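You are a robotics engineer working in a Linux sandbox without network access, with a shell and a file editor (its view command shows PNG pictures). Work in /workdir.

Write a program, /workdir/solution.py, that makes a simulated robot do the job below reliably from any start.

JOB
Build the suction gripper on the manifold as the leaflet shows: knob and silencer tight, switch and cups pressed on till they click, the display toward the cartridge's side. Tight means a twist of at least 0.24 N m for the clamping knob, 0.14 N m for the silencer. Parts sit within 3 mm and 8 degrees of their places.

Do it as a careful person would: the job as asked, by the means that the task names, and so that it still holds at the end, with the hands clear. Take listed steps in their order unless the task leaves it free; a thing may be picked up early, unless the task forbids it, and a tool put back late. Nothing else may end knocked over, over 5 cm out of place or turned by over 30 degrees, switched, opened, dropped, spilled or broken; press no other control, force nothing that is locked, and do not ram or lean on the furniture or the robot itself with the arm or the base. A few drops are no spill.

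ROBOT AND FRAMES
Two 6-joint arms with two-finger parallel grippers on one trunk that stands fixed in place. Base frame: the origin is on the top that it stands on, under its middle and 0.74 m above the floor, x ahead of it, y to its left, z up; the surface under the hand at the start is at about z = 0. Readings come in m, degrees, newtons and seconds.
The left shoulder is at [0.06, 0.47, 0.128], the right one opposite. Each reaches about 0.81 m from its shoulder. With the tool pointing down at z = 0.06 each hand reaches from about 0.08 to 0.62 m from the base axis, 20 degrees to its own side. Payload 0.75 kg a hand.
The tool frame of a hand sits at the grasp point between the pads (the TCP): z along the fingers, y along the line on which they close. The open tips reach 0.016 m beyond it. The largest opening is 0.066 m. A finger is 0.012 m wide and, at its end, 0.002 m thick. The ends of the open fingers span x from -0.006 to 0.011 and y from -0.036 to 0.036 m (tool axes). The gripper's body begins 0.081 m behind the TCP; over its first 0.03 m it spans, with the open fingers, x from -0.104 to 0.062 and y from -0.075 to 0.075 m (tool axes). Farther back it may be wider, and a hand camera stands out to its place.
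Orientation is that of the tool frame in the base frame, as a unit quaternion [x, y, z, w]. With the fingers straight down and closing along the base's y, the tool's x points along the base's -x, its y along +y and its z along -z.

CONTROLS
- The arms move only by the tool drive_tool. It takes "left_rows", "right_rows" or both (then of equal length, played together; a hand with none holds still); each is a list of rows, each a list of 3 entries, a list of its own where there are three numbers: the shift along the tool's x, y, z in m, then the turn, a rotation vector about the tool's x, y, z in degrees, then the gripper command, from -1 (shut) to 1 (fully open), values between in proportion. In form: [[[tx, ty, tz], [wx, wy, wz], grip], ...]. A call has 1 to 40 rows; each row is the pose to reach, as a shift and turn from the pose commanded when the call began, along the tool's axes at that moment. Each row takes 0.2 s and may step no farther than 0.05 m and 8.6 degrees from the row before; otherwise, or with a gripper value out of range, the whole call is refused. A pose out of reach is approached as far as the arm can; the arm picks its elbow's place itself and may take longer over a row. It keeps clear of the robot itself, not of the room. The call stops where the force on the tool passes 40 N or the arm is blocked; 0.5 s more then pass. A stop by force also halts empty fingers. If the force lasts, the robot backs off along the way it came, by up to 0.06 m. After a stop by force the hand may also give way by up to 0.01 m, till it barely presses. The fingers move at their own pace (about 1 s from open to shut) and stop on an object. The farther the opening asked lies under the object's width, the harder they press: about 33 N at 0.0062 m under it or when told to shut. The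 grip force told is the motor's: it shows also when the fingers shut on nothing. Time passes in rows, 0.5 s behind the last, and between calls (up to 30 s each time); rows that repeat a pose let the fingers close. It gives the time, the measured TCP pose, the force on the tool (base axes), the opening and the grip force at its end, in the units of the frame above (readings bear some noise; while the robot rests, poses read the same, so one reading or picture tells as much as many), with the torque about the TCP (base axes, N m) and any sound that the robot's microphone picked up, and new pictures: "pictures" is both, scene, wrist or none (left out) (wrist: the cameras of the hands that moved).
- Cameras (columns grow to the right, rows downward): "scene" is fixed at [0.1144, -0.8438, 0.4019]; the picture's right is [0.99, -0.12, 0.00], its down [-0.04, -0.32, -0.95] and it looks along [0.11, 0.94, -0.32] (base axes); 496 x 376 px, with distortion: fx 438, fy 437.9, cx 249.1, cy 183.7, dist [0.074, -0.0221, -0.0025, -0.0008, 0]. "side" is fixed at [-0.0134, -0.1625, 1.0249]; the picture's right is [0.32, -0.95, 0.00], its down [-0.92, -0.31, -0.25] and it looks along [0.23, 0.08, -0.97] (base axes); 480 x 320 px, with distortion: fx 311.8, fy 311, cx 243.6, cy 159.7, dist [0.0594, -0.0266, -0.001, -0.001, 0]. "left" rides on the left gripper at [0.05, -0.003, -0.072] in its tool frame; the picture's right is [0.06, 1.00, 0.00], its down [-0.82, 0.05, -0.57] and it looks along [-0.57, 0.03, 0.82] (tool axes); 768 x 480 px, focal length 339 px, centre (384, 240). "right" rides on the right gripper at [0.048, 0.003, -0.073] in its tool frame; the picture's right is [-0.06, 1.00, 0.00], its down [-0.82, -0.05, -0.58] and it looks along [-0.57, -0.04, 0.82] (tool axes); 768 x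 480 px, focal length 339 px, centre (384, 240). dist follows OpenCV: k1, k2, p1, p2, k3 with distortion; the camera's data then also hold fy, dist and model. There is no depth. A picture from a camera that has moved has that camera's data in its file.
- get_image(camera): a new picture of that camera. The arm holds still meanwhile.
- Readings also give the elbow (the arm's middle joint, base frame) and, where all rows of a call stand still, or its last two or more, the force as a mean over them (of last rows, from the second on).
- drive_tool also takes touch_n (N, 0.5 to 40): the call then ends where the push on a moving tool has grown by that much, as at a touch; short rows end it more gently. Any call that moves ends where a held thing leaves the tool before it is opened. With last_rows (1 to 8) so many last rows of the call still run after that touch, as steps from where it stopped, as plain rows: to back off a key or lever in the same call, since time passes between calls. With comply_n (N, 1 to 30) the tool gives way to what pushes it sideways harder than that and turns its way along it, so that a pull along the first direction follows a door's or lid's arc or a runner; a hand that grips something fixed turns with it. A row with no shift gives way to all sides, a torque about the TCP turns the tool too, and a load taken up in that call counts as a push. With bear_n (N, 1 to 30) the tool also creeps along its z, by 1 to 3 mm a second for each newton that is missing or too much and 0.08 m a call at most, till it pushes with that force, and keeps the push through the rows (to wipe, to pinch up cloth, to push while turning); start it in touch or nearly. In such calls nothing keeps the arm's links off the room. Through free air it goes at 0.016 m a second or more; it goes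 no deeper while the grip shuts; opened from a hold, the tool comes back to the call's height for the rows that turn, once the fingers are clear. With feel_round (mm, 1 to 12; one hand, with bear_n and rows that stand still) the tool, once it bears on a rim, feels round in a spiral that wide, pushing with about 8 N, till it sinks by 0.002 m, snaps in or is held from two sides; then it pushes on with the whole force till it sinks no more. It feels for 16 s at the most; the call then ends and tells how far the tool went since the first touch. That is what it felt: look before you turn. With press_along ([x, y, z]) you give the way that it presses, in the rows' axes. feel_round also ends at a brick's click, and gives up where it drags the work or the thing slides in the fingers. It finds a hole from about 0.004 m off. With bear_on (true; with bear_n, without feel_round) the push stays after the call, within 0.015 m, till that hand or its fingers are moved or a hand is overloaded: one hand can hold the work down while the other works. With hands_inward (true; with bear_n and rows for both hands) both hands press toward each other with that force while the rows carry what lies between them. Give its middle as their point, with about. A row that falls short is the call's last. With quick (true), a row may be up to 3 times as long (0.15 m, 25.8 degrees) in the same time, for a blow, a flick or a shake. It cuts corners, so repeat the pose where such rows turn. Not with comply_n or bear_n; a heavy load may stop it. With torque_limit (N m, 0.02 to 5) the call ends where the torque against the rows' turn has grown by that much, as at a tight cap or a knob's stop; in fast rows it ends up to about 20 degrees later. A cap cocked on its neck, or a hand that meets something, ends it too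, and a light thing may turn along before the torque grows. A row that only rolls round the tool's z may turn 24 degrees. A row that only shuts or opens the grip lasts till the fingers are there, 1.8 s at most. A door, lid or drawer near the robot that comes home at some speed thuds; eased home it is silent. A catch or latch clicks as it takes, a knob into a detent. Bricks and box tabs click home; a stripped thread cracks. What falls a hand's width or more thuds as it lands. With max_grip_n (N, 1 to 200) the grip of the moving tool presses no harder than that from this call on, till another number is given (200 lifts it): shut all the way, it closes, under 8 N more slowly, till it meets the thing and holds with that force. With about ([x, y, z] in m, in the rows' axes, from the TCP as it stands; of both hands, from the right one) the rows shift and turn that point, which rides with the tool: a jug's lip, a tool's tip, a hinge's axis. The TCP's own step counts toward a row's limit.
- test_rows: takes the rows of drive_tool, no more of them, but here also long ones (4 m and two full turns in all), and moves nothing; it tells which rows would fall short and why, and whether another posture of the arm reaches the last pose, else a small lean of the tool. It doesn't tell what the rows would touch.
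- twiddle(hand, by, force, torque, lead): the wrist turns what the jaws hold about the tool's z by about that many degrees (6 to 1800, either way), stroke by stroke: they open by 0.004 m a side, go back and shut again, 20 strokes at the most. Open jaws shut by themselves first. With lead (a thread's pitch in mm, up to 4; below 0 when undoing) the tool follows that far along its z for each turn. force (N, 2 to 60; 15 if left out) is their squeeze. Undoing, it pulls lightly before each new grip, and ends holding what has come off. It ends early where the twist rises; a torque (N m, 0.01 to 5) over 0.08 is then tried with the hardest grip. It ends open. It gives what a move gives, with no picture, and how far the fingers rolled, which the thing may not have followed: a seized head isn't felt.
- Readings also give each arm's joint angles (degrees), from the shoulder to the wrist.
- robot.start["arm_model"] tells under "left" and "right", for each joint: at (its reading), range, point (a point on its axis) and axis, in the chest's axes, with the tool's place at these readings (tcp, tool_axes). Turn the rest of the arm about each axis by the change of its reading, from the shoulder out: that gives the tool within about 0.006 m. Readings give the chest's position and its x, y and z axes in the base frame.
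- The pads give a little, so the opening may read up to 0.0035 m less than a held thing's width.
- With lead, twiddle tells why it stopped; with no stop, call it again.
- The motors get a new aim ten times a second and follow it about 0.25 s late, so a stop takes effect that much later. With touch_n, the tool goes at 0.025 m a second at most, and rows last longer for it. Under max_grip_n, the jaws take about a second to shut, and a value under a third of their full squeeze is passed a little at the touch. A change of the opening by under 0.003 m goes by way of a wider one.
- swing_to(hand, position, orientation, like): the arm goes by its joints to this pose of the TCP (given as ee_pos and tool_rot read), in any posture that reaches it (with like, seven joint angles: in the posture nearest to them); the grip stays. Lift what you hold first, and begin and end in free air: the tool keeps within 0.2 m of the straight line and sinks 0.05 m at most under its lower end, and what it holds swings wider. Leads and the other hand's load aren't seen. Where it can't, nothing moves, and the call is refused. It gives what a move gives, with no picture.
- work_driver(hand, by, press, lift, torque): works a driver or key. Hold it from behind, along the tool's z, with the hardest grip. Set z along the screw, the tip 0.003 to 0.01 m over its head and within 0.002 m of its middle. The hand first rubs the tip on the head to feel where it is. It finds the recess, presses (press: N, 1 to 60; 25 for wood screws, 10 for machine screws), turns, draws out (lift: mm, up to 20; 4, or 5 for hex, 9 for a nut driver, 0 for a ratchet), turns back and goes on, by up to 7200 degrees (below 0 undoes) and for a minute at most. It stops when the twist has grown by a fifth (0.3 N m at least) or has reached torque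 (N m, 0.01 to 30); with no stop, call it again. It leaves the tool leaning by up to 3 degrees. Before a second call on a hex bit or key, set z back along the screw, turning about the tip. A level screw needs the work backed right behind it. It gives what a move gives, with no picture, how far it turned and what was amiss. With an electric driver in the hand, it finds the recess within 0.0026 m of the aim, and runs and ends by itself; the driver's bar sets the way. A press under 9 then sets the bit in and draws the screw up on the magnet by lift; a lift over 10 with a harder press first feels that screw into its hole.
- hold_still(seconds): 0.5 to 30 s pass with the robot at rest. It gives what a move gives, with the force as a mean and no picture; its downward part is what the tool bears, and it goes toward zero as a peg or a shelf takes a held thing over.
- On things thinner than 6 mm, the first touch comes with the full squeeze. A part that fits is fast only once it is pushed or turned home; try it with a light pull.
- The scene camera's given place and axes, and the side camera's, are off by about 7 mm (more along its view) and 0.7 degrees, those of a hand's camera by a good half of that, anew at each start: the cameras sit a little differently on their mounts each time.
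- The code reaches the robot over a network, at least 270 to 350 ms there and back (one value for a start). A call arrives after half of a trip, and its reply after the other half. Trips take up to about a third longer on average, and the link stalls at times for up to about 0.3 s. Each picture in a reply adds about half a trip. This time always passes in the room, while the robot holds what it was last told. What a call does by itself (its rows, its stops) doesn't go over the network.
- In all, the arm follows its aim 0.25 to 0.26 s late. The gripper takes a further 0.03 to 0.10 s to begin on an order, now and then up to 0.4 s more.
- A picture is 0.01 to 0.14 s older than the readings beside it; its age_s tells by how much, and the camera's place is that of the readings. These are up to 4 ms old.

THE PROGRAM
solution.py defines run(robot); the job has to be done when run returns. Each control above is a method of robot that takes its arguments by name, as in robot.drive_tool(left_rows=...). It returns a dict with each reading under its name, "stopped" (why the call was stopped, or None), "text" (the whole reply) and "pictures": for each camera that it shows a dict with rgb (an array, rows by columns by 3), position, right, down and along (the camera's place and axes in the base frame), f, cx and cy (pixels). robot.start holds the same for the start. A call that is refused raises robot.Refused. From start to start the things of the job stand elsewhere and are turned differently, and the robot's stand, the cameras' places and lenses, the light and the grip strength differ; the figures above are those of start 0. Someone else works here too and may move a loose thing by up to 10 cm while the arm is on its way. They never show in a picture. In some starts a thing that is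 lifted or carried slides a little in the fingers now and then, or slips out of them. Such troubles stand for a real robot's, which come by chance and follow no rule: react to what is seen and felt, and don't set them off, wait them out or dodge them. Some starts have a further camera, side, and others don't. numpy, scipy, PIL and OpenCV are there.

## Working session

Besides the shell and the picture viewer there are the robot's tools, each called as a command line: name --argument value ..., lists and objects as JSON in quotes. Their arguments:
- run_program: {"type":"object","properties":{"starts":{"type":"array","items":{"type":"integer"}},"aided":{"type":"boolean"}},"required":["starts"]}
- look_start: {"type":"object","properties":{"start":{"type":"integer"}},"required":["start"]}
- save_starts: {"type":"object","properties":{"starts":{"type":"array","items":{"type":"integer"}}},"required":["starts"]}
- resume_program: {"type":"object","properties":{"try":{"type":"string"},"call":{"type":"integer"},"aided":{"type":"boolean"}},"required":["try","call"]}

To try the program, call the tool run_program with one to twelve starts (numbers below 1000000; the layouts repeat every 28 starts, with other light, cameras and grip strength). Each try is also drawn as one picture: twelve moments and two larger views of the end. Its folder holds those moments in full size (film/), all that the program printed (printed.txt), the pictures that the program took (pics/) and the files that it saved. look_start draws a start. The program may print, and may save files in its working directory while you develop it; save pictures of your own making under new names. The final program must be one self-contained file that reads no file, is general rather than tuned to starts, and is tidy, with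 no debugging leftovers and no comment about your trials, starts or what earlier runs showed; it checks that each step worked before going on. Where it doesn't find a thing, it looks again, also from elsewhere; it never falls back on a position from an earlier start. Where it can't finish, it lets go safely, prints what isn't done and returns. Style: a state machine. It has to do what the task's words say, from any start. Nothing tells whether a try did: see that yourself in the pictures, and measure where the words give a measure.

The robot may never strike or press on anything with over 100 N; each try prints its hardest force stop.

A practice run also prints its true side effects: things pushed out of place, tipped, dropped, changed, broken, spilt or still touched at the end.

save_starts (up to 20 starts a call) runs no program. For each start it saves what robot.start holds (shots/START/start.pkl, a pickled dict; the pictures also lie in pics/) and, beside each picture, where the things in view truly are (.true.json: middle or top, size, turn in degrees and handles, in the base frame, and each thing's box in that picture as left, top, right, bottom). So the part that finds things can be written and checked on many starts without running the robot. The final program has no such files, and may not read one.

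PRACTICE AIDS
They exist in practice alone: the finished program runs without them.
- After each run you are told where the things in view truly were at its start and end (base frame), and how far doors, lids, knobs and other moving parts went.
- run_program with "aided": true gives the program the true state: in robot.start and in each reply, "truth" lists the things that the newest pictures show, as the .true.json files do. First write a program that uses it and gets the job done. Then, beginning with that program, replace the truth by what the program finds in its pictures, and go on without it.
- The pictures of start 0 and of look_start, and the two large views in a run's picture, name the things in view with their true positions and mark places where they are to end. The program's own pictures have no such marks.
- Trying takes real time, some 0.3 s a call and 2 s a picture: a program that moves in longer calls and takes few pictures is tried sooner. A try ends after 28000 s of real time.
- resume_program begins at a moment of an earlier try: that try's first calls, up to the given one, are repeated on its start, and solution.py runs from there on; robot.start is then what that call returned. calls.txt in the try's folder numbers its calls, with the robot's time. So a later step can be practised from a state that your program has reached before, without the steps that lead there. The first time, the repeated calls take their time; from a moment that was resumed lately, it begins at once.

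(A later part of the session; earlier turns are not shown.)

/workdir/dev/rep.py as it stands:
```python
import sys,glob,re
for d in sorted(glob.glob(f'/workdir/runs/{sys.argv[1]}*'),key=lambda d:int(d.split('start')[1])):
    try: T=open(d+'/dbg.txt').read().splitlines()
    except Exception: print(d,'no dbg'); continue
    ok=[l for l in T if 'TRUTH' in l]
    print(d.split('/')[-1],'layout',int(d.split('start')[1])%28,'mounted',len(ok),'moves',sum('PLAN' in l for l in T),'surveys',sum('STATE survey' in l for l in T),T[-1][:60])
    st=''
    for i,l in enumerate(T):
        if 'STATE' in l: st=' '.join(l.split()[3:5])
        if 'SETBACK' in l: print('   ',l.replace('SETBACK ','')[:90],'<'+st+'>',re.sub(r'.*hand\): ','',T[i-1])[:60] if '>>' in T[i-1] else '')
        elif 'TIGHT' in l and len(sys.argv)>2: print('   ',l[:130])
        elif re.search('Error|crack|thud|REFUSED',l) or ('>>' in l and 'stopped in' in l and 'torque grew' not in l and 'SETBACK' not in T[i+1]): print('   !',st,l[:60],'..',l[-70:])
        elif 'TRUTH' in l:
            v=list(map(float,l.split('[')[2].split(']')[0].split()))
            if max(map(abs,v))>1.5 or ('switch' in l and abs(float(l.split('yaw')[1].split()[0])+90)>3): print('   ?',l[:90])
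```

run_program --starts '[131,134,128,133,115,117,125,132,127,112,113,114]' --aided true

```text
start 131: the program ran to its end; ended at 1508 s after 812 calls; force stops 0; side effects: none; picture: runs/021_start131/film.png
truly, at the start (base frame, m): ejector cartridge middle [0.217, 0.275, 0.024], turned -53.0 degrees; cross plate middle [0.4, 0.257, 0.006], turned -74.0 degrees; spring plunger middle [0.449, -0.341, 0.025], turned -180.0 degrees; spring plunger middle [0.286, -0.03, 0.025], turned 138.0 degrees; spring plunger middle [0.412, -0.273, 0.008], turned -89.0 degrees; spring plunger middle [0.524, 0.047, 0.008], turned 34.0 degrees; clamping knob middle [0.344, -0.049, 0.014], turned 157.0 degrees; silencer middle [0.467, 0.12, 0.012], turned 104.0 degrees; vacuum switch middle [0.28, 0.42, 0.022], turned 137.0 degrees; suction cup middle [0.449, -0.013, 0.013], turned 104.0 degrees; suction cup middle [0.27, 0.058, 0.013], turned 129.0 degrees; suction cup middle [0.252, -0.194, 0.013], turned -168.0 degrees; suction cup middle [0.2, -0.257, 0.013], turned 155.0 degrees; plunger holder middle [0.355, -0.197, 0.008], turned -95.0 degrees; fittings holder middle [0.231, 0.285, 0.012], turned -89.0 degrees; leaflet middle [0.639, 0.12, 0.133], turned -89.0 degrees
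truly, at the end (base frame, m): ejector cartridge middle [0.36, 0.05, 0.039], turned -90.0 degrees; cross plate middle [0.38, 0.05, 0.064], turned -45.0 degrees; spring plunger middle [0.429, 0.002, 0.082], turned -179.0 degrees; spring plunger middle [0.428, 0.099, 0.082], turned 93.0 degrees; spring plunger middle [0.332, 0.098, 0.082], turned -101.0 degrees; spring plunger middle [0.332, 0.002, 0.082], turned 48.0 degrees; clamping knob middle [0.38, 0.05, 0.084], turned 157.0 degrees; silencer middle [0.38, -0.003, 0.083], turned 147.0 degrees; vacuum switch middle [0.38, 0.103, 0.071], turned -90.0 degrees; suction cup middle [0.429, 0.002, 0.112], turned 150.0 degrees; suction cup middle [0.428, 0.099, 0.112], turned 145.0 degrees; suction cup middle [0.332, 0.098, 0.112], turned 176.0 degrees; suction cup middle [0.332, 0.002, 0.112], turned 140.0 degrees; fittings holder middle [0.232, 0.284, 0.012], turned -88.0 degrees; plunger holder middle [0.355, -0.197, 0.008], turned -95.0 degrees
Setback: the silencer is not where it was.

start 134: the program ran to its end; ended at 910 s after 430 calls; force stops 0; side effects: none; picture: runs/021_start134/film.png
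truly, at the start (base frame, m): ejector cartridge middle [0.326, -0.014, 0.01], turned -64.0 degrees; cross plate middle [0.346, 0.455, 0.006], turned 86.0 degrees; spring plunger middle [0.318, -0.259, 0.025], turned -172.0 degrees; spring plunger middle [0.096, -0.354, 0.025], turned 49.0 degrees; spring plunger middle [0.391, 0.101, 0.025], turned -114.0 degrees; spring plunger middle [0.403, 0.003, 0.025], turned -21.0 degrees; clamping knob middle [0.397, 0.219, 0.014], turned 134.0 degrees; silencer middle [0.31, 0.293, 0.033], turned 155.0 degrees; vacuum switch middle [0.189, 0.474, 0.022], turned -152.0 degrees; suction cup middle [0.094, 0.176, 0.013], turned 150.0 degrees; suction cup middle [0.228, -0.069, 0.013], turned -138.0 degrees; suction cup middle [0.177, 0.166, 0.013], turned 24.0 degrees; suction cup middle [0.104, -0.098, 0.013], turned -37.0 degrees; fittings holder middle [0.19, 0.335, 0.012], turned -90.0 degrees; leaflet middle [0.578, 0.033, 0.133], turned -80.0 degrees; plunger holder middle [0.29, -0.14, 0.008], turned -90.0 degrees
truly, at the end (base frame, m): ejector cartridge middle [0.31, 0.1, 0.039], turned -90.0 degrees; cross plate middle [0.33, 0.1, 0.064], turned 45.0 degrees; spring plunger middle [0.318, -0.259, 0.025], turned -172.0 degrees; spring plunger middle [0.096, -0.354, 0.025], turned 49.0 degrees; spring plunger middle [0.119, 0.091, 0.025], turned 171.0 degrees; spring plunger middle [0.403, 0.003, 0.025], turned -21.0 degrees; clamping knob middle [0.33, 0.1, 0.084], turned 136.0 degrees; silencer middle [0.33, 0.047, 0.083], turned 140.0 degrees; vacuum switch middle [0.189, 0.474, 0.022], turned -152.0 degrees; suction cup middle [0.094, 0.176, 0.013], turned 150.0 degrees; suction cup middle [0.228, -0.069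, 0.013], turned -138.0 degrees; suction cup middle [0.177, 0.166, 0.013], turned 24.0 degrees; suction cup middle [0.104, -0.098, 0.013], turned -37.0 degrees; fittings holder middle [0.19, 0.335, 0.012], turned -90.0 degrees; plunger holder middle [0.289, -0.141, 0.008], turned -91.0 degrees
Setback: the switch did not show its display.
Setback: the switch did not show its display.
Setback: the switch did not show its display.
Setback: the switch did not show its display.
Setback: the switch did not show its display.
Setback: the switch did not show its display.
Setback: the switch did not show its display.
Not done: switch 1 of 1 is not mounted.
Not done: plunger 1 of 4 is not mounted.
Not done: plunger 2 of 4 is not mounted.
Not done: plunger 3 of 4 is not mounted.
Not done: plunger 4 of 4 is not mounted.
Not done: cup 1 of 4 is not mounted.
Not done: cup 2 of 4 is not mounted.
Not done: cup 3 of 4 is not mounted.
Not done: cup 4 of 4 is not mounted.

start 128: the program ran to its end; ended at 1180 s after 648 calls; force stops 0; side effects: none; picture: runs/021_start128/film.png
truly, at the start (base frame, m): ejector cartridge middle [0.244, 0.251, 0.01], turned -144.0 degrees; cross plate middle [0.45, 0.185, 0.006], turned 87.0 degrees; spring plunger middle [0.267, -0.391, 0.025], turned 90.0 degrees; spring plunger middle [0.153, -0.125, 0.025], turned -48.0 degrees; spring plunger middle [0.538, 0.001, 0.025], turned -159.0 degrees; spring plunger middle [0.223, -0.148, 0.025], turned -75.0 degrees; clamping knob middle [0.168, -0.241, 0.014], turned 74.0 degrees; silencer middle [0.204, -0.004, 0.033], turned 137.0 degrees; vacuum switch middle [0.249, -0.062, 0.022], turned -109.0 degrees; suction cup middle [0.517, -0.151, 0.013], turned 104.0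 degrees; suction cup middle [0.225, -0.347, 0.013], turned 102.0 degrees; suction cup middle [0.381, -0.492, 0.013], turned 84.0 degrees; suction cup middle [0.302, -0.2, 0.013], turned 102.0 degrees; fittings holder middle [0.29, 0.135, 0.012], turned -90.0 degrees; plunger holder middle [0.39, -0.34, 0.008], turned -90.0 degrees; leaflet middle [0.682, -0.11, 0.133], turned -93.0 degrees
truly, at the end (base frame, m): ejector cartridge middle [0.41, -0.1, 0.039], turned -90.0 degrees; cross plate middle [0.43, -0.1, 0.064], turned -135.0 degrees; spring plunger middle [0.478, -0.149, 0.082], turned 106.0 degrees; spring plunger middle [0.382, -0.053, 0.082], turned -77.0 degrees; spring plunger middle [0.382, -0.149, 0.082], turned -173.0 degrees; spring plunger middle [0.478, -0.052, 0.082], turned -105.0 degrees; clamping knob middle [0.43, -0.1, 0.084], turned 45.0 degrees; silencer middle [0.43, -0.153, 0.083], turned 107.0 degrees; vacuum switch middle [0.43, -0.047, 0.071], turned -90.0 degrees; suction cup middle [0.478, -0.052, 0.112], turned 149.0 degrees; suction cup middle [0.382, -0.149, 0.112], turned -18.0 degrees; suction cup middle [0.478, -0.149, 0.112], turned 114.0 degrees; suction cup middle [0.382, -0.053, 0.112], turned 102.0 degrees; plunger holder middle [0.39, -0.34, 0.008], turned -90.0 degrees; fittings holder middle [0.29, 0.135, 0.012], turned -90.0 degrees

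start 133: the program ran to its end; ended at 3075 s after 1238 calls; force stops 0; side effects: none; picture: runs/021_start133/film.png
truly, at the start (base frame, m): ejector cartridge middle [0.421, 0.279, 0.01], turned 120.0 degrees; cross plate middle [0.5, 0.343, 0.006], turned 8.0 degrees; spring plunger middle [0.368, 0.189, 0.025], turned 88.0 degrees; spring plunger middle [0.278, -0.262, 0.025], turned 85.0 degrees; spring plunger middle [0.488, 0.126, 0.025], turned -42.0 degrees; spring plunger middle [0.343, 0.12, 0.025], turned -55.0 degrees; clamping knob middle [0.26, 0.202, 0.014], turned 72.0 degrees; silencer middle [0.379, -0.015, 0.033], turned -22.0 degrees; vacuum switch middle [0.204, 0.181, 0.022], turned 49.0 degrees; suction cup middle [0.52, 0.005, 0.013], turned -153.0 degrees; suction cup middle [0.271, 0.076, 0.013], turned 120.0 degrees; suction cup middle [0.144, 0.003, 0.013], turned -110.0 degrees; suction cup middle [0.146, -0.124, 0.013], turned 31.0 degrees; plunger holder middle [0.39, -0.14, 0.008], turned -90.0 degrees; fittings holder middle [0.29, 0.335, 0.012], turned -90.0 degrees; leaflet middle [0.697, 0.01, 0.133], turned -85.0 degrees
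truly, at the end (base frame, m): ejector cartridge middle [0.41, 0.1, 0.039], turned -90.0 degrees; cross plate middle [0.43, 0.1, 0.064], turned -47.0 degrees; spring plunger middle [0.368, 0.189, 0.025], turned 88.0 degrees; spring plunger middle [0.278, -0.262, 0.025], turned 85.0 degrees; spring plunger middle [0.224, -0.001, 0.025], turned -116.0 degrees; spring plunger middle [0.226, -0.069, 0.025], turned -70.0 degrees; clamping knob middle [0.43, 0.1, 0.084], turned -80.0 degrees; silencer middle [0.379, -0.015, 0.033], turned -22.0 degrees; vacuum switch middle [0.204, 0.181, 0.022], turned 49.0 degrees; suction cup middle [0.52, 0.005, 0.013], turned -153.0 degrees; suction cup middle [0.132, 0.165, 0.013], turned 105.0 degrees; suction cup middle [0.144, 0.003, 0.013], turned -110.0 degrees; suction cup middle [0.146, -0.124, 0.013], turned 31.0 degrees; fittings holder middle [0.29, 0.335, 0.012], turned -90.0 degrees; plunger holder middle [0.39, -0.14, 0.008], turned -90.0 degrees
Setback: the knob did not get tight.
Setback: the knob is not where it was.
Setback: the knob is not where it was.
Setback: the knob is not where it was.
Setback: the knob is not where it was.
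Setback: the knob did not get tight.
Setback: the knob did not get tight.
Not done: knob 1 of 1 is not mounted.
Not done: silencer 1 of 1 is not mounted.
Not done: switch 1 of 1 is not mounted.
Not done: plunger 1 of 4 is not mounted.
Not done: plunger 2 of 4 is not mounted.
Not done: plunger 3 of 4 is not mounted.
Not done: plunger 4 of 4 is not mounted.
Not done: cup 1 of 4 is not mounted.
Not done: cup 2 of 4 is not mounted.
Not done: cup 3 of 4 is not mounted.
Not done: cup 4 of 4 is not mounted.

start 115: the program ran to its end; ended at 1698 s after 948 calls; force stops 0; side effects: none; picture: runs/021_start115/film.png
truly, at the start (base frame, m): ejector cartridge middle [0.237, 0.282, 0.01], turned 13.0 degrees; cross plate middle [0.454, 0.175, 0.006], turned 175.0 degrees; spring plunger middle [0.296, -0.138, 0.025], turned -16.0 degrees; spring plunger middle [0.522, 0.028, 0.025], turned -15.0 degrees; spring plunger middle [0.492, -0.045, 0.025], turned -35.0 degrees; spring plunger middle [0.478, -0.221, 0.025], turned 151.0 degrees; clamping knob middle [0.134, -0.051, 0.014], turned -114.0 degrees; silencer middle [0.416, 0.336, 0.033], turned 120.0 degrees; vacuum switch middle [0.221, 0.125, 0.022], turned -171.0 degrees; suction cup middle [0.17, -0.318, 0.013], turned -115.0 degrees; suction cup middle [0.365, 0.013, 0.013], turned 22.0 degrees; suction cup middle [0.463, -0.117, 0.013], turned 23.0 degrees; suction cup middle [0.31, -0.396, 0.013], turned -73.0 degrees; plunger holder middle [0.39, -0.24, 0.008], turned -90.0 degrees; fittings holder middle [0.297, 0.212, 0.012], turned -93.0 degrees
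truly, at the end (base frame, m): ejector cartridge middle [0.41, 0.0, 0.039], turned -90.0 degrees; cross plate middle [0.43, 0.0, 0.064], turned 136.0 degrees; spring plunger middle [0.383, -0.049, 0.082], turned -30.0 degrees; spring plunger middle [0.381, 0.047, 0.082], turned -26.0 degrees; spring plunger middle [0.477, 0.049, 0.082], turned 76.0 degrees; spring plunger middle [0.479, -0.047, 0.082], turned 138.0 degrees; clamping knob middle [0.43, 0.0, 0.084], turned -84.0 degrees; silencer middle [0.43, -0.053, 0.083], turned 76.0 degrees; vacuum switch middle [0.43, 0.053, 0.071], turned -90.0 degrees; suction cup middle [0.383, -0.049, 0.112], turned -8.0 degrees; suction cup middle [0.477, 0.049, 0.112], turned -22.0 degrees; suction cup middle [0.381, 0.047, 0.112], turned 24.0 degrees; suction cup middle [0.479, -0.047, 0.112], turned -41.0 degrees; plunger holder middle [0.39, -0.24, 0.008], turned -90.0 degrees; fittings holder middle [0.298, 0.211, 0.012], turned -94.0 degrees

start 117: the program ran to its end; ended at 1695 s after 950 calls; force stops 1, the hardest at 40 N; side effects: none; picture: runs/021_start117/film.png
truly, at the start (base frame, m): ejector cartridge middle [0.338, 0.304, 0.01], turned 152.0 degrees; cross plate middle [0.435, 0.274, 0.006], turned 100.0 degrees; spring plunger middle [0.094, -0.225, 0.025], turned -163.0 degrees; spring plunger middle [0.362, -0.007, 0.025], turned -27.0 degrees; spring plunger middle [0.472, -0.398, 0.025], turned 78.0 degrees; spring plunger middle [0.327, -0.171, 0.025], turned 93.0 degrees; clamping knob middle [0.254, 0.037, 0.014], turned -8.0 degrees; silencer middle [0.258, -0.022, 0.033], turned 38.0 degrees; vacuum switch middle [0.194, 0.126, 0.012], turned 81.0 degrees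; suction cup middle [0.496, -0.295, 0.013], turned -158.0 degrees; suction cup middle [0.148, -0.011, 0.013], turned 171.0 degrees; suction cup middle [0.118, -0.287, 0.013], turned -29.0 degrees; suction cup middle [0.219, -0.263, 0.013], turned 76.0 degrees; fittings holder middle [0.253, 0.246, 0.012], turned -101.0 degrees; plunger holder middle [0.39, -0.24, 0.008], turned -90.0 degrees; leaflet middle [0.696, 0.068, 0.133], turned -87.0 degrees
truly, at the end (base frame, m): ejector cartridge middle [0.41, 0.0, 0.039], turned 90.0 degrees; cross plate middle [0.43, 0.0, 0.064], turned 47.0 degrees; spring plunger middle [0.381, 0.047, 0.082], turned 169.0 degrees; spring plunger middle [0.476, 0.05, 0.082], turned 63.0 degrees; spring plunger middle [0.383, -0.05, 0.082], turned 94.0 degrees; spring plunger middle [0.479, -0.046, 0.082], turned 65.0 degrees; clamping knob middle [0.43, 0.0, 0.084], turned -5.0 degrees; silencer middle [0.43, -0.053, 0.083], turned 24.0 degrees; vacuum switch middle [0.43, 0.053, 0.071], turned -90.0 degrees; suction cup middle [0.479, -0.046, 0.112], turned -126.0 degrees; suction cup middle [0.476, 0.05, 0.112], turned -156.0 degrees; suction cup middle [0.383, -0.05, 0.112], turned -27.0 degrees; suction cup middle [0.381, 0.047, 0.112], turned 78.0 degrees; plunger holder middle [0.39, -0.24, 0.008], turned -90.0 degrees; fittings holder middle [0.252, 0.246, 0.012], turned -100.0 degrees
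Setback: the knob did not find its way in.
Setback: the left arm stopped short.
Setback: the left arm stopped short.
Setback: the left arm stopped short.
Setback: the left arm stopped short.
Setback: the knob has left its thread.

start 125: the program ran to its end; ended at 1400 s after 767 calls; force stops 0; side effects: none; picture: runs/021_start125/film.png
truly, at the start (base frame, m): ejector cartridge middle [0.254, -0.137, 0.01], turned 178.0 degrees; cross plate middle [0.494, 0.17, 0.006], turned 95.0 degrees; spring plunger middle [0.204, -0.066, 0.025], turned -51.0 degrees; spring plunger middle [0.222, 0.042, 0.025], turned -168.0 degrees; spring plunger middle [0.178, -0.219, 0.025], turned -109.0 degrees; spring plunger middle [0.504, -0.075, 0.025], turned 112.0 degrees; clamping knob middle [0.345, -0.016, 0.014], turned 176.0 degrees; silencer middle [0.283, 0.032, 0.033], turned 13.0 degrees; vacuum switch middle [0.196, -0.005, 0.022], turned -158.0 degrees; suction cup middle [0.329, -0.157, 0.013], turned -179.0 degrees; suction cup middle [0.1, -0.312, 0.013], turned 116.0 degrees; suction cup middle [0.296, -0.407, 0.013], turned 6.0 degrees; suction cup middle [0.495, -0.27, 0.013], turned -59.0 degrees; plunger holder middle [0.39, -0.24, 0.008], turned -90.0 degrees; fittings holder middle [0.29, 0.235, 0.012], turned -90.0 degrees
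truly, at the end (base frame, m): ejector cartridge middle [0.41, 0.0, 0.039], turned -90.0 degrees; cross plate middle [0.43, 0.0, 0.064], turned 47.0 degrees; spring plunger middle [0.38, 0.046, 0.082], turned -33.0 degrees; spring plunger middle [0.476, 0.05, 0.082], turned -121.0 degrees; spring plunger middle [0.48, -0.046, 0.082], turned -151.0 degrees; spring plunger middle [0.384, -0.05, 0.082], turned 24.0 degrees; clamping knob middle [0.43, 0.0, 0.084], turned 118.0 degrees; silencer middle [0.43, -0.053, 0.083], turned -58.0 degrees; vacuum switch middle [0.43, 0.053, 0.071], turned -90.0 degrees; suction cup middle [0.48, -0.046, 0.112], turned -161.0 degrees; suction cup middle [0.384, -0.05, 0.112], turned 14.0 degrees; suction cup middle [0.38, 0.046, 0.112], turned 83.0 degrees; suction cup middle [0.476, 0.05, 0.112], turned -59.0 degrees; plunger holder middle [0.39, -0.24, 0.008], turned -90.0 degrees; fittings holder middle [0.29, 0.235, 0.012], turned -90.0 degrees

start 132: the program ran to its end; ended at 1462 s after 808 calls; force stops 0; side effects: none; picture: runs/021_start132/film.png
truly, at the start (base frame, m): ejector cartridge middle [0.191, 0.32, 0.01], turned 170.0 degrees; cross plate middle [0.416, 0.292, 0.006], turned 166.0 degrees; spring plunger middle [0.503, -0.131, 0.025], turned 160.0 degrees; spring plunger middle [0.446, -0.201, 0.025], turned 96.0 degrees; spring plunger middle [0.316, 0.026, 0.025], turned -93.0 degrees; spring plunger middle [0.36, -0.4, 0.025], turned 141.0 degrees; clamping knob middle [0.272, -0.239, 0.014], turned 173.0 degrees; silencer middle [0.304, -0.091, 0.033], turned 70.0 degrees; vacuum switch middle [0.409, 0.159, 0.022], turned -164.0 degrees; suction cup middle [0.299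, -0.018, 0.013], turned 3.0 degrees; suction cup middle [0.371, -0.112, 0.013], turned -104.0 degrees; suction cup middle [0.224, -0.385, 0.013], turned -24.0 degrees; suction cup middle [0.606, -0.219, 0.013], turned -77.0 degrees; fittings holder middle [0.253, 0.236, 0.012], turned -89.0 degrees; plunger holder middle [0.39, -0.24, 0.008], turned -90.0 degrees; leaflet middle [0.669, 0.046, 0.133], turned -93.0 degrees
truly, at the end (base frame, m): ejector cartridge middle [0.41, 0.0, 0.039], turned -90.0 degrees; cross plate middle [0.43, 0.0, 0.064], turned 136.0 degrees; spring plunger middle [0.381, 0.047, 0.082], turned 177.0 degrees; spring plunger middle [0.383, -0.049, 0.082], turned 97.0 degrees; spring plunger middle [0.477, 0.049, 0.082], turned -77.0 degrees; spring plunger middle [0.479, -0.047, 0.082], turned 142.0 degrees; clamping knob middle [0.43, 0.0, 0.084], turned 105.0 degrees; silencer middle [0.43, -0.053, 0.083], turned 55.0 degrees; vacuum switch middle [0.43, 0.053, 0.071], turned -90.0 degrees; suction cup middle [0.477, 0.049, 0.112], turned 51.0 degrees; suction cup middle [0.479, -0.047, 0.112], turned -149.0 degrees; suction cup middle [0.381, 0.047, 0.112], turned -112.0 degrees; suction cup middle [0.383, -0.049, 0.112], turned -60.0 degrees; plunger holder middle [0.39, -0.24, 0.008], turned -90.0 degrees; fittings holder middle [0.253, 0.236, 0.012], turned -89.0 degrees

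start 127: the program ran to its end; ended at 1305 s after 695 calls; force stops 0; side effects: none; picture: runs/021_start127/film.png
truly, at the start (base frame, m): ejector cartridge middle [0.484, 0.219, 0.01], turned -116.0 degrees; cross plate middle [0.422, 0.385, 0.006], turned 179.0 degrees; spring plunger middle [0.381, 0.278, 0.025], turned -151.0 degrees; spring plunger middle [0.134, -0.203, 0.025], turned 27.0 degrees; spring plunger middle [0.241, -0.137, 0.025], turned 33.0 degrees; spring plunger middle [0.247, 0.074, 0.025], turned -171.0 degrees; clamping knob middle [0.447, 0.028, 0.014], turned -89.0 degrees; silencer middle [0.256, 0.204, 0.033], turned 64.0 degrees; vacuum switch middle [0.33, 0.034, 0.022], turned 165.0 degrees; suction cup middle [0.425, -0.173, 0.013], turned 34.0 degrees; suction cup middle [0.127, 0.161, 0.013], turned -52.0 degrees; suction cup middle [0.336, -0.229, 0.013], turned -22.0 degrees; suction cup middle [0.1, -0.025, 0.013], turned -176.0 degrees; plunger holder middle [0.34, -0.09, 0.008], turned -90.0 degrees; fittings holder middle [0.24, 0.385, 0.012], turned -90.0 degrees; leaflet middle [0.648, 0.166, 0.133], turned -92.0 degrees
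truly, at the end (base frame, m): ejector cartridge middle [0.36, 0.15, 0.039], turned -90.0 degrees; cross plate middle [0.38, 0.15, 0.064], turned 134.0 degrees; spring plunger middle [0.428, 0.102, 0.082], turned -139.0 degrees; spring plunger middle [0.332, 0.103, 0.082], turned -11.0 degrees; spring plunger middle [0.332, 0.199, 0.082], turned 63.0 degrees; spring plunger middle [0.429, 0.198, 0.082], turned -128.0 degrees; clamping knob middle [0.38, 0.15, 0.084], turned -102.0 degrees; silencer middle [0.38, 0.097, 0.083], turned 50.0 degrees; vacuum switch middle [0.38, 0.203, 0.071], turned -90.0 degrees; suction cup middle [0.332, 0.199, 0.112], turned 35.0 degrees; suction cup middle [0.429, 0.198, 0.112], turned -8.0 degrees; suction cup middle [0.332, 0.103, 0.112], turned -37.0 degrees; suction cup middle [0.428, 0.102, 0.112], turned -26.0 degrees; fittings holder middle [0.24, 0.385, 0.012], turned -90.0 degrees; leaflet middle [0.648, 0.166, 0.133], turned -92.0 degrees; plunger holder middle [0.34, -0.09, 0.008], turned -90.0 degrees
Setback: the switch did not find its way in.

start 112: the program ran to its end; ended at 1622 s after 881 calls; force stops 0; side effects: none; picture: runs/021_start112/film.png
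truly, at the start (base frame, m): ejector cartridge middle [0.282, 0.19, 0.01], turned 74.0 degrees; cross plate middle [0.368, 0.269, 0.006], turned -20.0 degrees; spring plunger middle [0.187, -0.094, 0.025], turned -108.0 degrees; spring plunger middle [0.241, -0.284, 0.025], turned 174.0 degrees; spring plunger middle [0.38, -0.308, 0.025], turned -121.0 degrees; spring plunger middle [0.11, -0.068, 0.025], turned 43.0 degrees; clamping knob middle [0.192, -0.329, 0.014], turned -107.0 degrees; silencer middle [0.325, 0.131, 0.033], turned 67.0 degrees; vacuum switch middle [0.174, 0.36, 0.014], turned -7.0 degrees; suction cup middle [0.401, 0.004, 0.013], turned -135.0 degrees; suction cup middle [0.1, 0.083, 0.013], turned 19.0 degrees; suction cup middle [0.247, -0.109, 0.013], turned -89.0 degrees; suction cup middle [0.417, -0.096, 0.013], turned -95.0 degrees; leaflet middle [0.585, 0.034, 0.133], turned -90.0 degrees; plunger holder middle [0.29, -0.24, 0.008], turned -90.0 degrees; fittings holder middle [0.192, 0.24, 0.012], turned -102.0 degrees
truly, at the end (base frame, m): ejector cartridge middle [0.31, 0.0, 0.039], turned -91.0 degrees; cross plate middle [0.33, 0.0, 0.064], turned -45.0 degrees; spring plunger middle [0.378, 0.048, 0.082], turned -79.0 degrees; spring plunger middle [0.378, -0.049, 0.082], turned 159.0 degrees; spring plunger middle [0.282, 0.048, 0.082], turned -88.0 degrees; spring plunger middle [0.282, -0.048, 0.082], turned 102.0 degrees; clamping knob middle [0.33, 0.0, 0.084], turned 16.0 degrees; silencer middle [0.33, -0.053, 0.083], turned 37.0 degrees; vacuum switch middle [0.33, 0.053, 0.071], turned -90.0 degrees; suction cup middle [0.378, 0.048, 0.112], turned 164.0 degrees; suction cup middle [0.282, 0.048, 0.112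], turned 35.0 degrees; suction cup middle [0.378, -0.049, 0.112], turned -120.0 degrees; suction cup middle [0.282, -0.048, 0.112], turned -155.0 degrees; plunger holder middle [0.29, -0.24, 0.008], turned -90.0 degrees; fittings holder middle [0.192, 0.24, 0.012], turned -102.0 degrees
Setback: the cross plate is not where it was.
Setback: the switch did not go home.
Setback: the switch did not go home.
Setback: the switch did not go home.
Setback: the switch did not go home.
Setback: the plunger did not come in line with its seat.

start 113: the program ran to its end; ended at 1466 s after 763 calls; force stops 0; side effects: none; picture: runs/021_start113/film.png
truly, at the start (base frame, m): ejector cartridge middle [0.122, 0.206, 0.01], turned 25.0 degrees; cross plate middle [0.4, 0.314, 0.006], turned 94.0 degrees; spring plunger middle [0.254, -0.039, 0.025], turned -171.0 degrees; spring plunger middle [0.467, 0.181, 0.025], turned 133.0 degrees; spring plunger middle [0.455, 0.009, 0.025], turned 122.0 degrees; spring plunger middle [0.412, -0.037, 0.025], turned -85.0 degrees; clamping knob middle [0.161, -0.13, 0.014], turned -98.0 degrees; silencer middle [0.483, 0.057, 0.033], turned 71.0 degrees; vacuum switch middle [0.303, 0.07, 0.012], turned 21.0 degrees; suction cup middle [0.193, -0.301, 0.013], turned 148.0 degrees; suction cup middle [0.392, 0.139, 0.013], turned 148.0 degrees; suction cup middle [0.138, 0.074, 0.013], turned 74.0 degrees; suction cup middle [0.462, -0.128, 0.013], turned -5.0 degrees; plunger holder middle [0.34, -0.19, 0.008], turned -90.0 degrees; fittings holder middle [0.24, 0.285, 0.012], turned -90.0 degrees; leaflet middle [0.616, 0.05, 0.133], turned -89.0 degrees
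truly, at the end (base frame, m): ejector cartridge middle [0.36, 0.05, 0.039], turned -90.0 degrees; cross plate middle [0.38, 0.05, 0.064], turned 45.0 degrees; spring plunger middle [0.428, 0.002, 0.082], turned 142.0 degrees; spring plunger middle [0.333, 0.098, 0.082], turned 103.0 degrees; spring plunger middle [0.429, 0.098, 0.082], turned -171.0 degrees; spring plunger middle [0.332, 0.002, 0.082], turned -130.0 degrees; clamping knob middle [0.38, 0.05, 0.084], turned -66.0 degrees; silencer middle [0.38, -0.003, 0.083], turned 89.0 degrees; vacuum switch middle [0.38, 0.103, 0.071], turned -90.0 degrees; suction cup middle [0.332, 0.002, 0.112], turned 178.0 degrees; suction cup middle [0.429, 0.098, 0.112], turned -169.0 degrees; suction cup middle [0.333, 0.098, 0.112], turned 160.0 degrees; suction cup middle [0.428, 0.002, 0.112], turned -4.0 degrees; fittings holder middle [0.24, 0.285, 0.012], turned -90.0 degrees; plunger holder middle [0.34, -0.19, 0.008], turned -90.0 degrees
Setback: the cup is not where it was.

start 114: the program ran to its end; ended at 1322 s after 705 calls; force stops 0; side effects: none; picture: runs/021_start114/film.png
truly, at the start (base frame, m): ejector cartridge middle [0.246, 0.332, 0.017], turned 81.0 degrees; cross plate middle [0.46, 0.344, 0.006], turned 78.0 degrees; spring plunger middle [0.251, 0.086, 0.025], turned 67.0 degrees; spring plunger middle [0.144, 0.202, 0.025], turned -128.0 degrees; spring plunger middle [0.107, -0.303, 0.025], turned -46.0 degrees; spring plunger middle [0.424, -0.119, 0.025], turned -152.0 degrees; clamping knob middle [0.089, 0.101, 0.014], turned -176.0 degrees; silencer middle [0.282, 0.485, 0.033], turned -41.0 degrees; vacuum switch middle [0.114, 0.026, 0.022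], turned -95.0 degrees; suction cup middle [0.422, 0.21, 0.013], turned -17.0 degrees; suction cup middle [0.245, -0.286, 0.013], turned -131.0 degrees; suction cup middle [0.193, 0.044, 0.013], turned 49.0 degrees; suction cup middle [0.221, -0.161, 0.013], turned -59.0 degrees; fittings holder middle [0.177, 0.325, 0.012], turned -77.0 degrees; plunger holder middle [0.29, -0.14, 0.008], turned -90.0 degrees
truly, at the end (base frame, m): ejector cartridge middle [0.31, 0.1, 0.039], turned -90.0 degrees; cross plate middle [0.33, 0.1, 0.064], turned 45.0 degrees; spring plunger middle [0.378, 0.051, 0.082], turned 156.0 degrees; spring plunger middle [0.378, 0.147, 0.082], turned -98.0 degrees; spring plunger middle [0.282, 0.052, 0.082], turned 163.0 degrees; spring plunger middle [0.282, 0.148, 0.082], turned -125.0 degrees; clamping knob middle [0.33, 0.1, 0.084], turned 7.0 degrees; silencer middle [0.33, 0.047, 0.083], turned -117.0 degrees; vacuum switch middle [0.33, 0.153, 0.071], turned -90.0 degrees; suction cup middle [0.282, 0.148, 0.112], turned 27.0 degrees; suction cup middle [0.282, 0.052, 0.112], turned -131.0 degrees; suction cup middle [0.378, 0.147, 0.112], turned 78.0 degrees; suction cup middle [0.378, 0.051, 0.112], turned -75.0 degrees; fittings holder middle [0.177, 0.325, 0.012], turned -77.0 degrees; plunger holder middle [0.29, -0.14, 0.008], turned -90.0 degrees
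```

```bash
cd /workdir; python3 dev/rep.py 021; grep -n "display\|STATE inspect\|sight switch" runs/021_start134/dbg.txt | head -30
```

```text
021_start112 layout 0 mounted 13 moves 19 surveys 1 [881 1621s] real 1784.52 cpu 91.41
    [165 354s] the cross plate is not where it was <reach cross> 
    [450 913s] the switch did not go home <press switch> 
    [472 954s] the switch did not go home <press switch> 
    [491 989s] the switch did not go home <press switch> 
    [514 1032s] the switch did not go home <press switch> 
    [628 1207s] the plunger did not come in line with its seat <align plunger> 
021_start113 layout 1 mounted 13 moves 18 surveys 1 [763 1466s] real 1644.61 cpu 82.48
    [686 1322s] the cup is not where it was <reach cup> 
021_start114 layout 2 mounted 13 moves 15 surveys 1 [705 1322s] real 1541.35 cpu 76.99
021_start115 layout 3 mounted 13 moves 17 surveys 1 [948 1698s] real 1875.78 cpu 87.88
021_start117 layout 5 mounted 13 moves 18 surveys 1 [950 1695s] real 1887.5 cpu 83.94
    [280 526s] the knob did not find its way in <insert knob> 
    [284 533s] the left arm stopped short <carry knob> the force on the tool passed its limit at 40 N (the readings
    [288 540s] the left arm stopped short <carry knob> the arm was blocked; the commanded pose is now the measured 
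    [292 547s] the left arm stopped short <carry knob> the arm was blocked; the commanded pose is now the measured 
    [296 554s] the left arm stopped short <carry knob> the arm was blocked; the commanded pose is now the measured 
    [476 866s] the knob has left its thread <screw knob> 
021_start125 layout 13 mounted 13 moves 15 surveys 1 [767 1400s] real 1650.95 cpu 76.27
021_start127 layout 15 mounted 13 moves 14 surveys 1 [695 1305s] real 1485.89 cpu 78.4
    [376 782s] the switch did not find its way in <insert switch> 
021_start128 layout 16 mounted 13 moves 14 surveys 1 [648 1180s] real 1402.24 cpu 73.48
021_start131 layout 19 mounted 13 moves 20 surveys 1 [812 1507s] real 1651.53 cpu 89.69
    [148 330s] the silencer is not where it was <reach silencer> 
021_start132 layout 20 mounted 13 moves 16 surveys 1 [808 1462s] real 1707.95 cpu 77.81
021_start133 layout 21 mounted 2 moves 12 surveys 1 [1238 3075s] real 3530.0 cpu 85.73
    [528 1251s] the knob did not get tight <screw knob> 
    [549 1298s] the knob is not where it was <reach knob> 
    [569 1343s] the knob is not where it was <grasp knob> 
    [589 1387s] the knob is not where it was <grasp knob> 
    [609 1431s] the knob is not where it was <grasp knob> 
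    [909 2267s] the knob did not get tight <screw knob> 
    [1225 3040s] the knob did not get tight <screw knob> 
021_start134 layout 22 mounted 4 moves 5 surveys 1 [430 910s] real 1019.94 cpu 65.09
    [343 697s] the switch did not show its display <inspect None> 
    [356 728s] the switch did not show its display <inspect None> 
    [369 760s] the switch did not show its display <inspect None> 
    [382 791s] the switch did not show its display <inspect None> 
    [395 823s] the switch did not show its display <inspect None> 
    [408 854s] the switch did not show its display <inspect None> 
    [421 886s] the switch did not show its display <inspect None> 
315:[338 686s] STATE inspect None
316:[343 697s] sight switch 0.95 0.92 102 [0.86 0.   0.  ] [ 0.37  0.42  0.13  0.21 -0.09 -0.75]
317:[343 697s] display [ 0.   -0.93  0.   -0.3 ]
318:[343 697s] SETBACK the switch did not show its display
324:[351 714s] STATE inspect None
325:[356 728s] sight switch 0.94 0.89 102 [ 0.   -0.86  0.  ] [-0.3   0.44 -0.58  0.25 -0.07  0.48]
326:[356 728s] display [ 0.   -0.94  0.   -0.3 ]
327:[356 728s] SETBACK the switch did not show its display
333:[364 746s] STATE inspect None
334:[369 760s] sight switch 0.93 0.89 102 [0. 0. 0.] [-0.15 -0.07 -0.45  0.2  -0.07  0.2 ]
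335:[369 760s] display [ 0.   -0.94  0.   -0.3 ]
336:[369 760s] SETBACK the switch did not show its display
342:[377 777s] STATE inspect None
343:[382 791s] sight switch 0.92 0.91 102 [0. 0. 0.] [-0.54 -0.06 -0.77  0.19 -0.1   0.54]
344:[382 791s] display [ 0.   -0.94  0.   -0.3 ]
345:[382 791s] SETBACK the switch did not show its display
351:[390 809s] STATE inspect None
352:[395 823s] sight switch 0.92 0.95 102 [ 0.   -0.86  0.  ] [-0.34  0.4  -0.46  0.25 -0.06  0.08]
353:[395 823s] display [ 0.   -0.94  0.   -0.3 ]
354:[395 823s] SETBACK the switch did not show its display
360:[403 840s] STATE inspect None
361:[408 854s] sight switch 0.94 0.91 102 [ 0.   -0.86  0.  ] [-0.46  0.46 -0.37  0.24 -0.06  1.53]
362:[408 854s] display [ 0.   -0.94  0.   -0.3 ]
363:[408 854s] SETBACK the switch did not show its display
369:[416 872s] STATE inspect None
370:[421 886s] sight switch 0.93 0.89 102 [0.86 0.   0.  ] [-0.98  0.07 -0.48  0.24 -0.06  0.05]
371:[421 886s] display [ 0.   -0.94  0.   -0.3 ]
372:[421 886s] SETBACK the switch did not show its display
```

```bash
cd /workdir && n=$(grep -n "PLAN knob" runs/021_start133/dbg.txt | head -1 | cut -d: -f1); sed -n "$n,\$p" runs/021_start133/dbg.txt | grep -v "steer" | head -90 | cut -c1-200
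```

```text
[223 457s] PLAN knob left seat 0 cost 0.04 [ 0.   72.    0.04  0.  ] from [256.33 202.55  13.7 ] to [425.2   99.91  70.  ]
[223 457s] STATE reach knob
[227 464s] sight knob 0.82 0.78 108 [1.14 0.   0.  ] [-0.54 -0.41  0.62  0.02  0.16 -0.  ]
[230 469s] sight knob 0.88 0.63 116 [-0.57 -0.57  0.  ] [-0.5   0.42  1.5  -0.02 -0.09  0.  ]
[230 469s] STATE grasp knob
[232 472s] sight knob 0.84 0.56 119 [-1.  0.  0.] [ 0.68  0.   -0.12 -0.03 -0.04 -0.  ]
[234 474s] gripped 34.8 36.0
[235 475s] held 0.54 120 [-1.65  0.03 -0.46 -0.08  0.35 -0.02] open 34.8
[235 475s]   truth knob [-1.1  0.9 -0.5] yaw 72.0 tilt 0 mine 0.2
[235 475s] STATE carry knob
[237 482s] STATE align knob
[238 483s] held 0.52 120 [-0.    0.    0.02 -0.03  0.31 -0.  ] open 34.8
[238 483s]   truth knob [-0.9  1.  -0.2] yaw 42.0 tilt 1 mine 0.45
[238 483s] base 0.78 157 [ 0.4  -0.46  0.39 -0.1   0.09  0.  ] [0.78 0.77 0.78 0.78 0.77]
[240 487s] held 0.54 119 [-0.06  0.06  0.09  0.21  0.07 -0.01] open 34.8
[240 487s]   truth knob [-1.2  0.7  0.1] yaw 42.0 tilt 0 mine 0.37
[240 487s] base 0.78 163 [ 0.38 -0.44  0.54 -0.04  0.21 -0.  ] [0.77 0.78 0.77 0.77 0.77]
[250 498s] aligned [ 0.17  0.08 11.54 -0.37  0.17 -0.08] F [-0.2 -0.4 -1.5] open 34.0
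[250 498s] STATE insert knob
[251 499s] pushed 10.5 2.0 [ 1.87  0.34  6.65 -0.37  0.17 -0.1 ] F [-4.5  5.5  9. ] open 34.0
[252 502s] wiggled [ 3.08  0.22  4.25 -0.31  0.32 -0.31] F [-0.5  0.3  7.4] open 34.0
[252 502s] STATE screw knob
[254 508s]   roll 140.6 139.7 [426.42  97.84  99.67] T -0.01 F [ 0.7  0.2 -0.8] 34.0
[256 513s]   roll -280.0 -139.4 [425.67  98.59  99.29] T 0.03 F [-1.2  1.7  0. ] 50.0
[260 518s]   regrip 34.8 0.25
[260 518s] STATE screw knob
[262 527s]   roll 279.9 139.8 [425.95 100.44  95.76] T 0.02 F [ 0.4 -1.7 -2.5] 34.8
[264 532s]   roll -280.0 -139.4 [425.39  99.99  95.74] T -0.03 F [ 3.9 -3.9  1.7] 49.7
[265 534s]   regrip 33.8 0.16
[265 534s] STATE screw knob
[267 543s]   roll 280 139.8 [426.24 100.45  95.84] T 0.0 F [ 2.5 -3.   0.8] 33.8
[269 548s]   roll -280.0 -139.4 [425.59 100.79  95.95] T 0.0 F [ 2.  -2.3  0. ] 49.7
[272 552s]   regrip 34.3 0.56
[272 552s] STATE screw knob
[274 562s]   roll 280 139.8 [427.93 100.92  96.95] T 0.01 F [-1.8  1.2 -0.5] 34.3
[276 567s]   roll -280.0 -139.4 [427.14  99.07  95.72] T -0.01 F [ 4.6 -2.9  0.9] 50.2
[282 574s]   regrip 34.6 0.67
[282 574s] STATE screw knob
[284 585s]   roll 279.9 139.8 [427.43 101.23  96.94] T 0.0 F [0.5 0.5 0.3] 34.6
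[286 590s]   roll -280.0 -139.3 [426.25  99.59  97.1 ] T 0.02 F [-1.9  1.1  0. ] 49.7
[287 591s]   regrip 33.8 0.55
[287 591s] STATE screw knob
[289 600s]   roll 279.7 139.6 [426.22 100.45  97.6 ] T -0.01 F [-1.4 -0.3  0. ] 33.8
[291 605s]   roll -280.0 -139.5 [425.86 100.4   97.79] T 0.02 F [-1.1  0.9 -1.1] 49.7
[293 608s]   regrip 34.6 0.82
[293 608s] STATE screw knob
[295 617s]   roll 279.8 139.6 [426.62 100.74  98.31] T 0.02 F [ 0.3 -0.5  0.4] 34.3
[297 622s]   roll -280.0 -139.5 [426.55 100.28  98.  ] T -0.03 F [-1.2  0.9 -0.8] 50.2
[299 625s]   regrip 34.8 0.83
[299 625s] STATE screw knob
[301 634s]   roll 280 140.0 [426.29 101.05  95.7 ] T -0.01 F [ 1.8 -0.8  0.8] 34.8
[303 639s]   roll -280.0 -139.6 [426.04 101.3   95.6 ] T 0.0 F [ 1.  -1.9  0.3] 50.0
[305 642s]   regrip 34.0 1.14
[305 642s] STATE screw knob
[307 652s]   roll 280 139.8 [426.69 100.74  96.2 ] T -0.02 F [-0.7  1.9  0.1] 34.0
[309 657s]   roll -280.0 -139.8 [426.23 100.18  96.69] T -0.01 F [ 1.2 -1.5  0.6] 50.0
[310 659s]   regrip 34.3 1.13
[310 659s] STATE screw knob
[312 668s]   roll 279.8 139.8 [426.09 100.85  97.08] T 0.02 F [ 3.5 -3.   2.7] 34.0
[314 673s]   roll -280.0 -139.6 [425.84 101.29  97.2 ] T -0.01 F [-0.2  1.3 -0.1] 50.2
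[316 675s]   regrip 34.8 1.49
[316 675s] STATE screw knob
[318 687s]   roll 280 139.5 [426.79 100.74  97.89] T -0.04 F [ 2.3 -0.8  1.6] 34.8
[320 692s]   roll -279.9 -139.7 [425.63  99.89  98.08] T -0.01 F [ 0.7 -0.7  1.5] 50.0
[321 693s]   regrip 34.0 1.48
[321 693s] STATE screw knob
[323 703s]   roll 279.9 140.0 [425.59 101.05  98.58] T -0.02 F [-0.7  0.5 -0.6] 34.0
[325 708s]   roll -280.0 -139.6 [426.22 100.08  99.07] T 0.02 F [ 2.  -1.   0.8] 50.2
[327 711s]   regrip 34.0 1.71
[327 711s] STATE screw knob
[329 720s]   roll 280 139.3 [425.49 101.25  97.3 ] T -0.0 F [-2.   1.9 -1.6] 34.0
[331 725s]   roll -279.9 -139.7 [424.93 101.3   97.79] T -0.02 F [-0.7  0.7 -0.1] 50.0
[334 729s]   regrip 34.6 2.62
[334 729s] STATE screw knob
[336 736s]    >> drive_tool stopped in row 15 (left hand): the torque grew by the amount asked; the commanded pose is now the measured one
[336 736s]   roll 279.9 -29.9 [422.99 100.89  98.67] T -0.04 F [-1.8  1.5  1.3] 34.3
[338 739s]   roll -75.1 -105.1 [423.02 100.92  98.79] T 0.03 F [ 0.   0.3 -0.4] 50.5
[341 743s]   regrip 34.0 2.18
[341 743s] STATE tighten knob
[343 745s] YAW [45.0]
[344 746s]   roll 2.5 -103.9 [425.55  99.79  96.46] T 0.02 F [-0.4  0.9  2. ] 34.0
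[345 747s]   roll 2.5 -101.5 [425.45  99.69  96.46] T 0.03 F [ 2.7 -2.1  7.1] 34.0
[346 749s]   roll 2.5 -98.6 [425.35  99.69  96.46] T 0.01 F [-2.8  2.8  0.5] 34.0
[347 750s]   roll 2.5 -96.4 [425.44  99.7   96.45] T 0.06 F [ 2.2 -1.6  7.4] 34.0
[348 751s]   roll 2.5 -94.0 [425.45  99.69  96.46] T 0.07 F [ 1.4 -1.   4.3] 34.0
[349 752s]   roll 2.5 -91.3 [425.43  99.7   96.44] T 0.05 F [0.6 0.8 1.6] 34.0
[350 753s]   roll 2.5 -88.7 [425.54 100.1   96.56] T 0.03 F [-1.  -0.3  0.1] 34.0
[350 753s] STATE screw knob
[352 764s]   roll 228.7 139.1 [425.57 101.04  97.  ] T 0.02 F [-1.6  1.1  1.6] 34.0
[354 770s]   roll -280.0 -140.2 [424.79 101.    94.48] T -0.01 F [-2.8  3.  -0.4] 50.0
```

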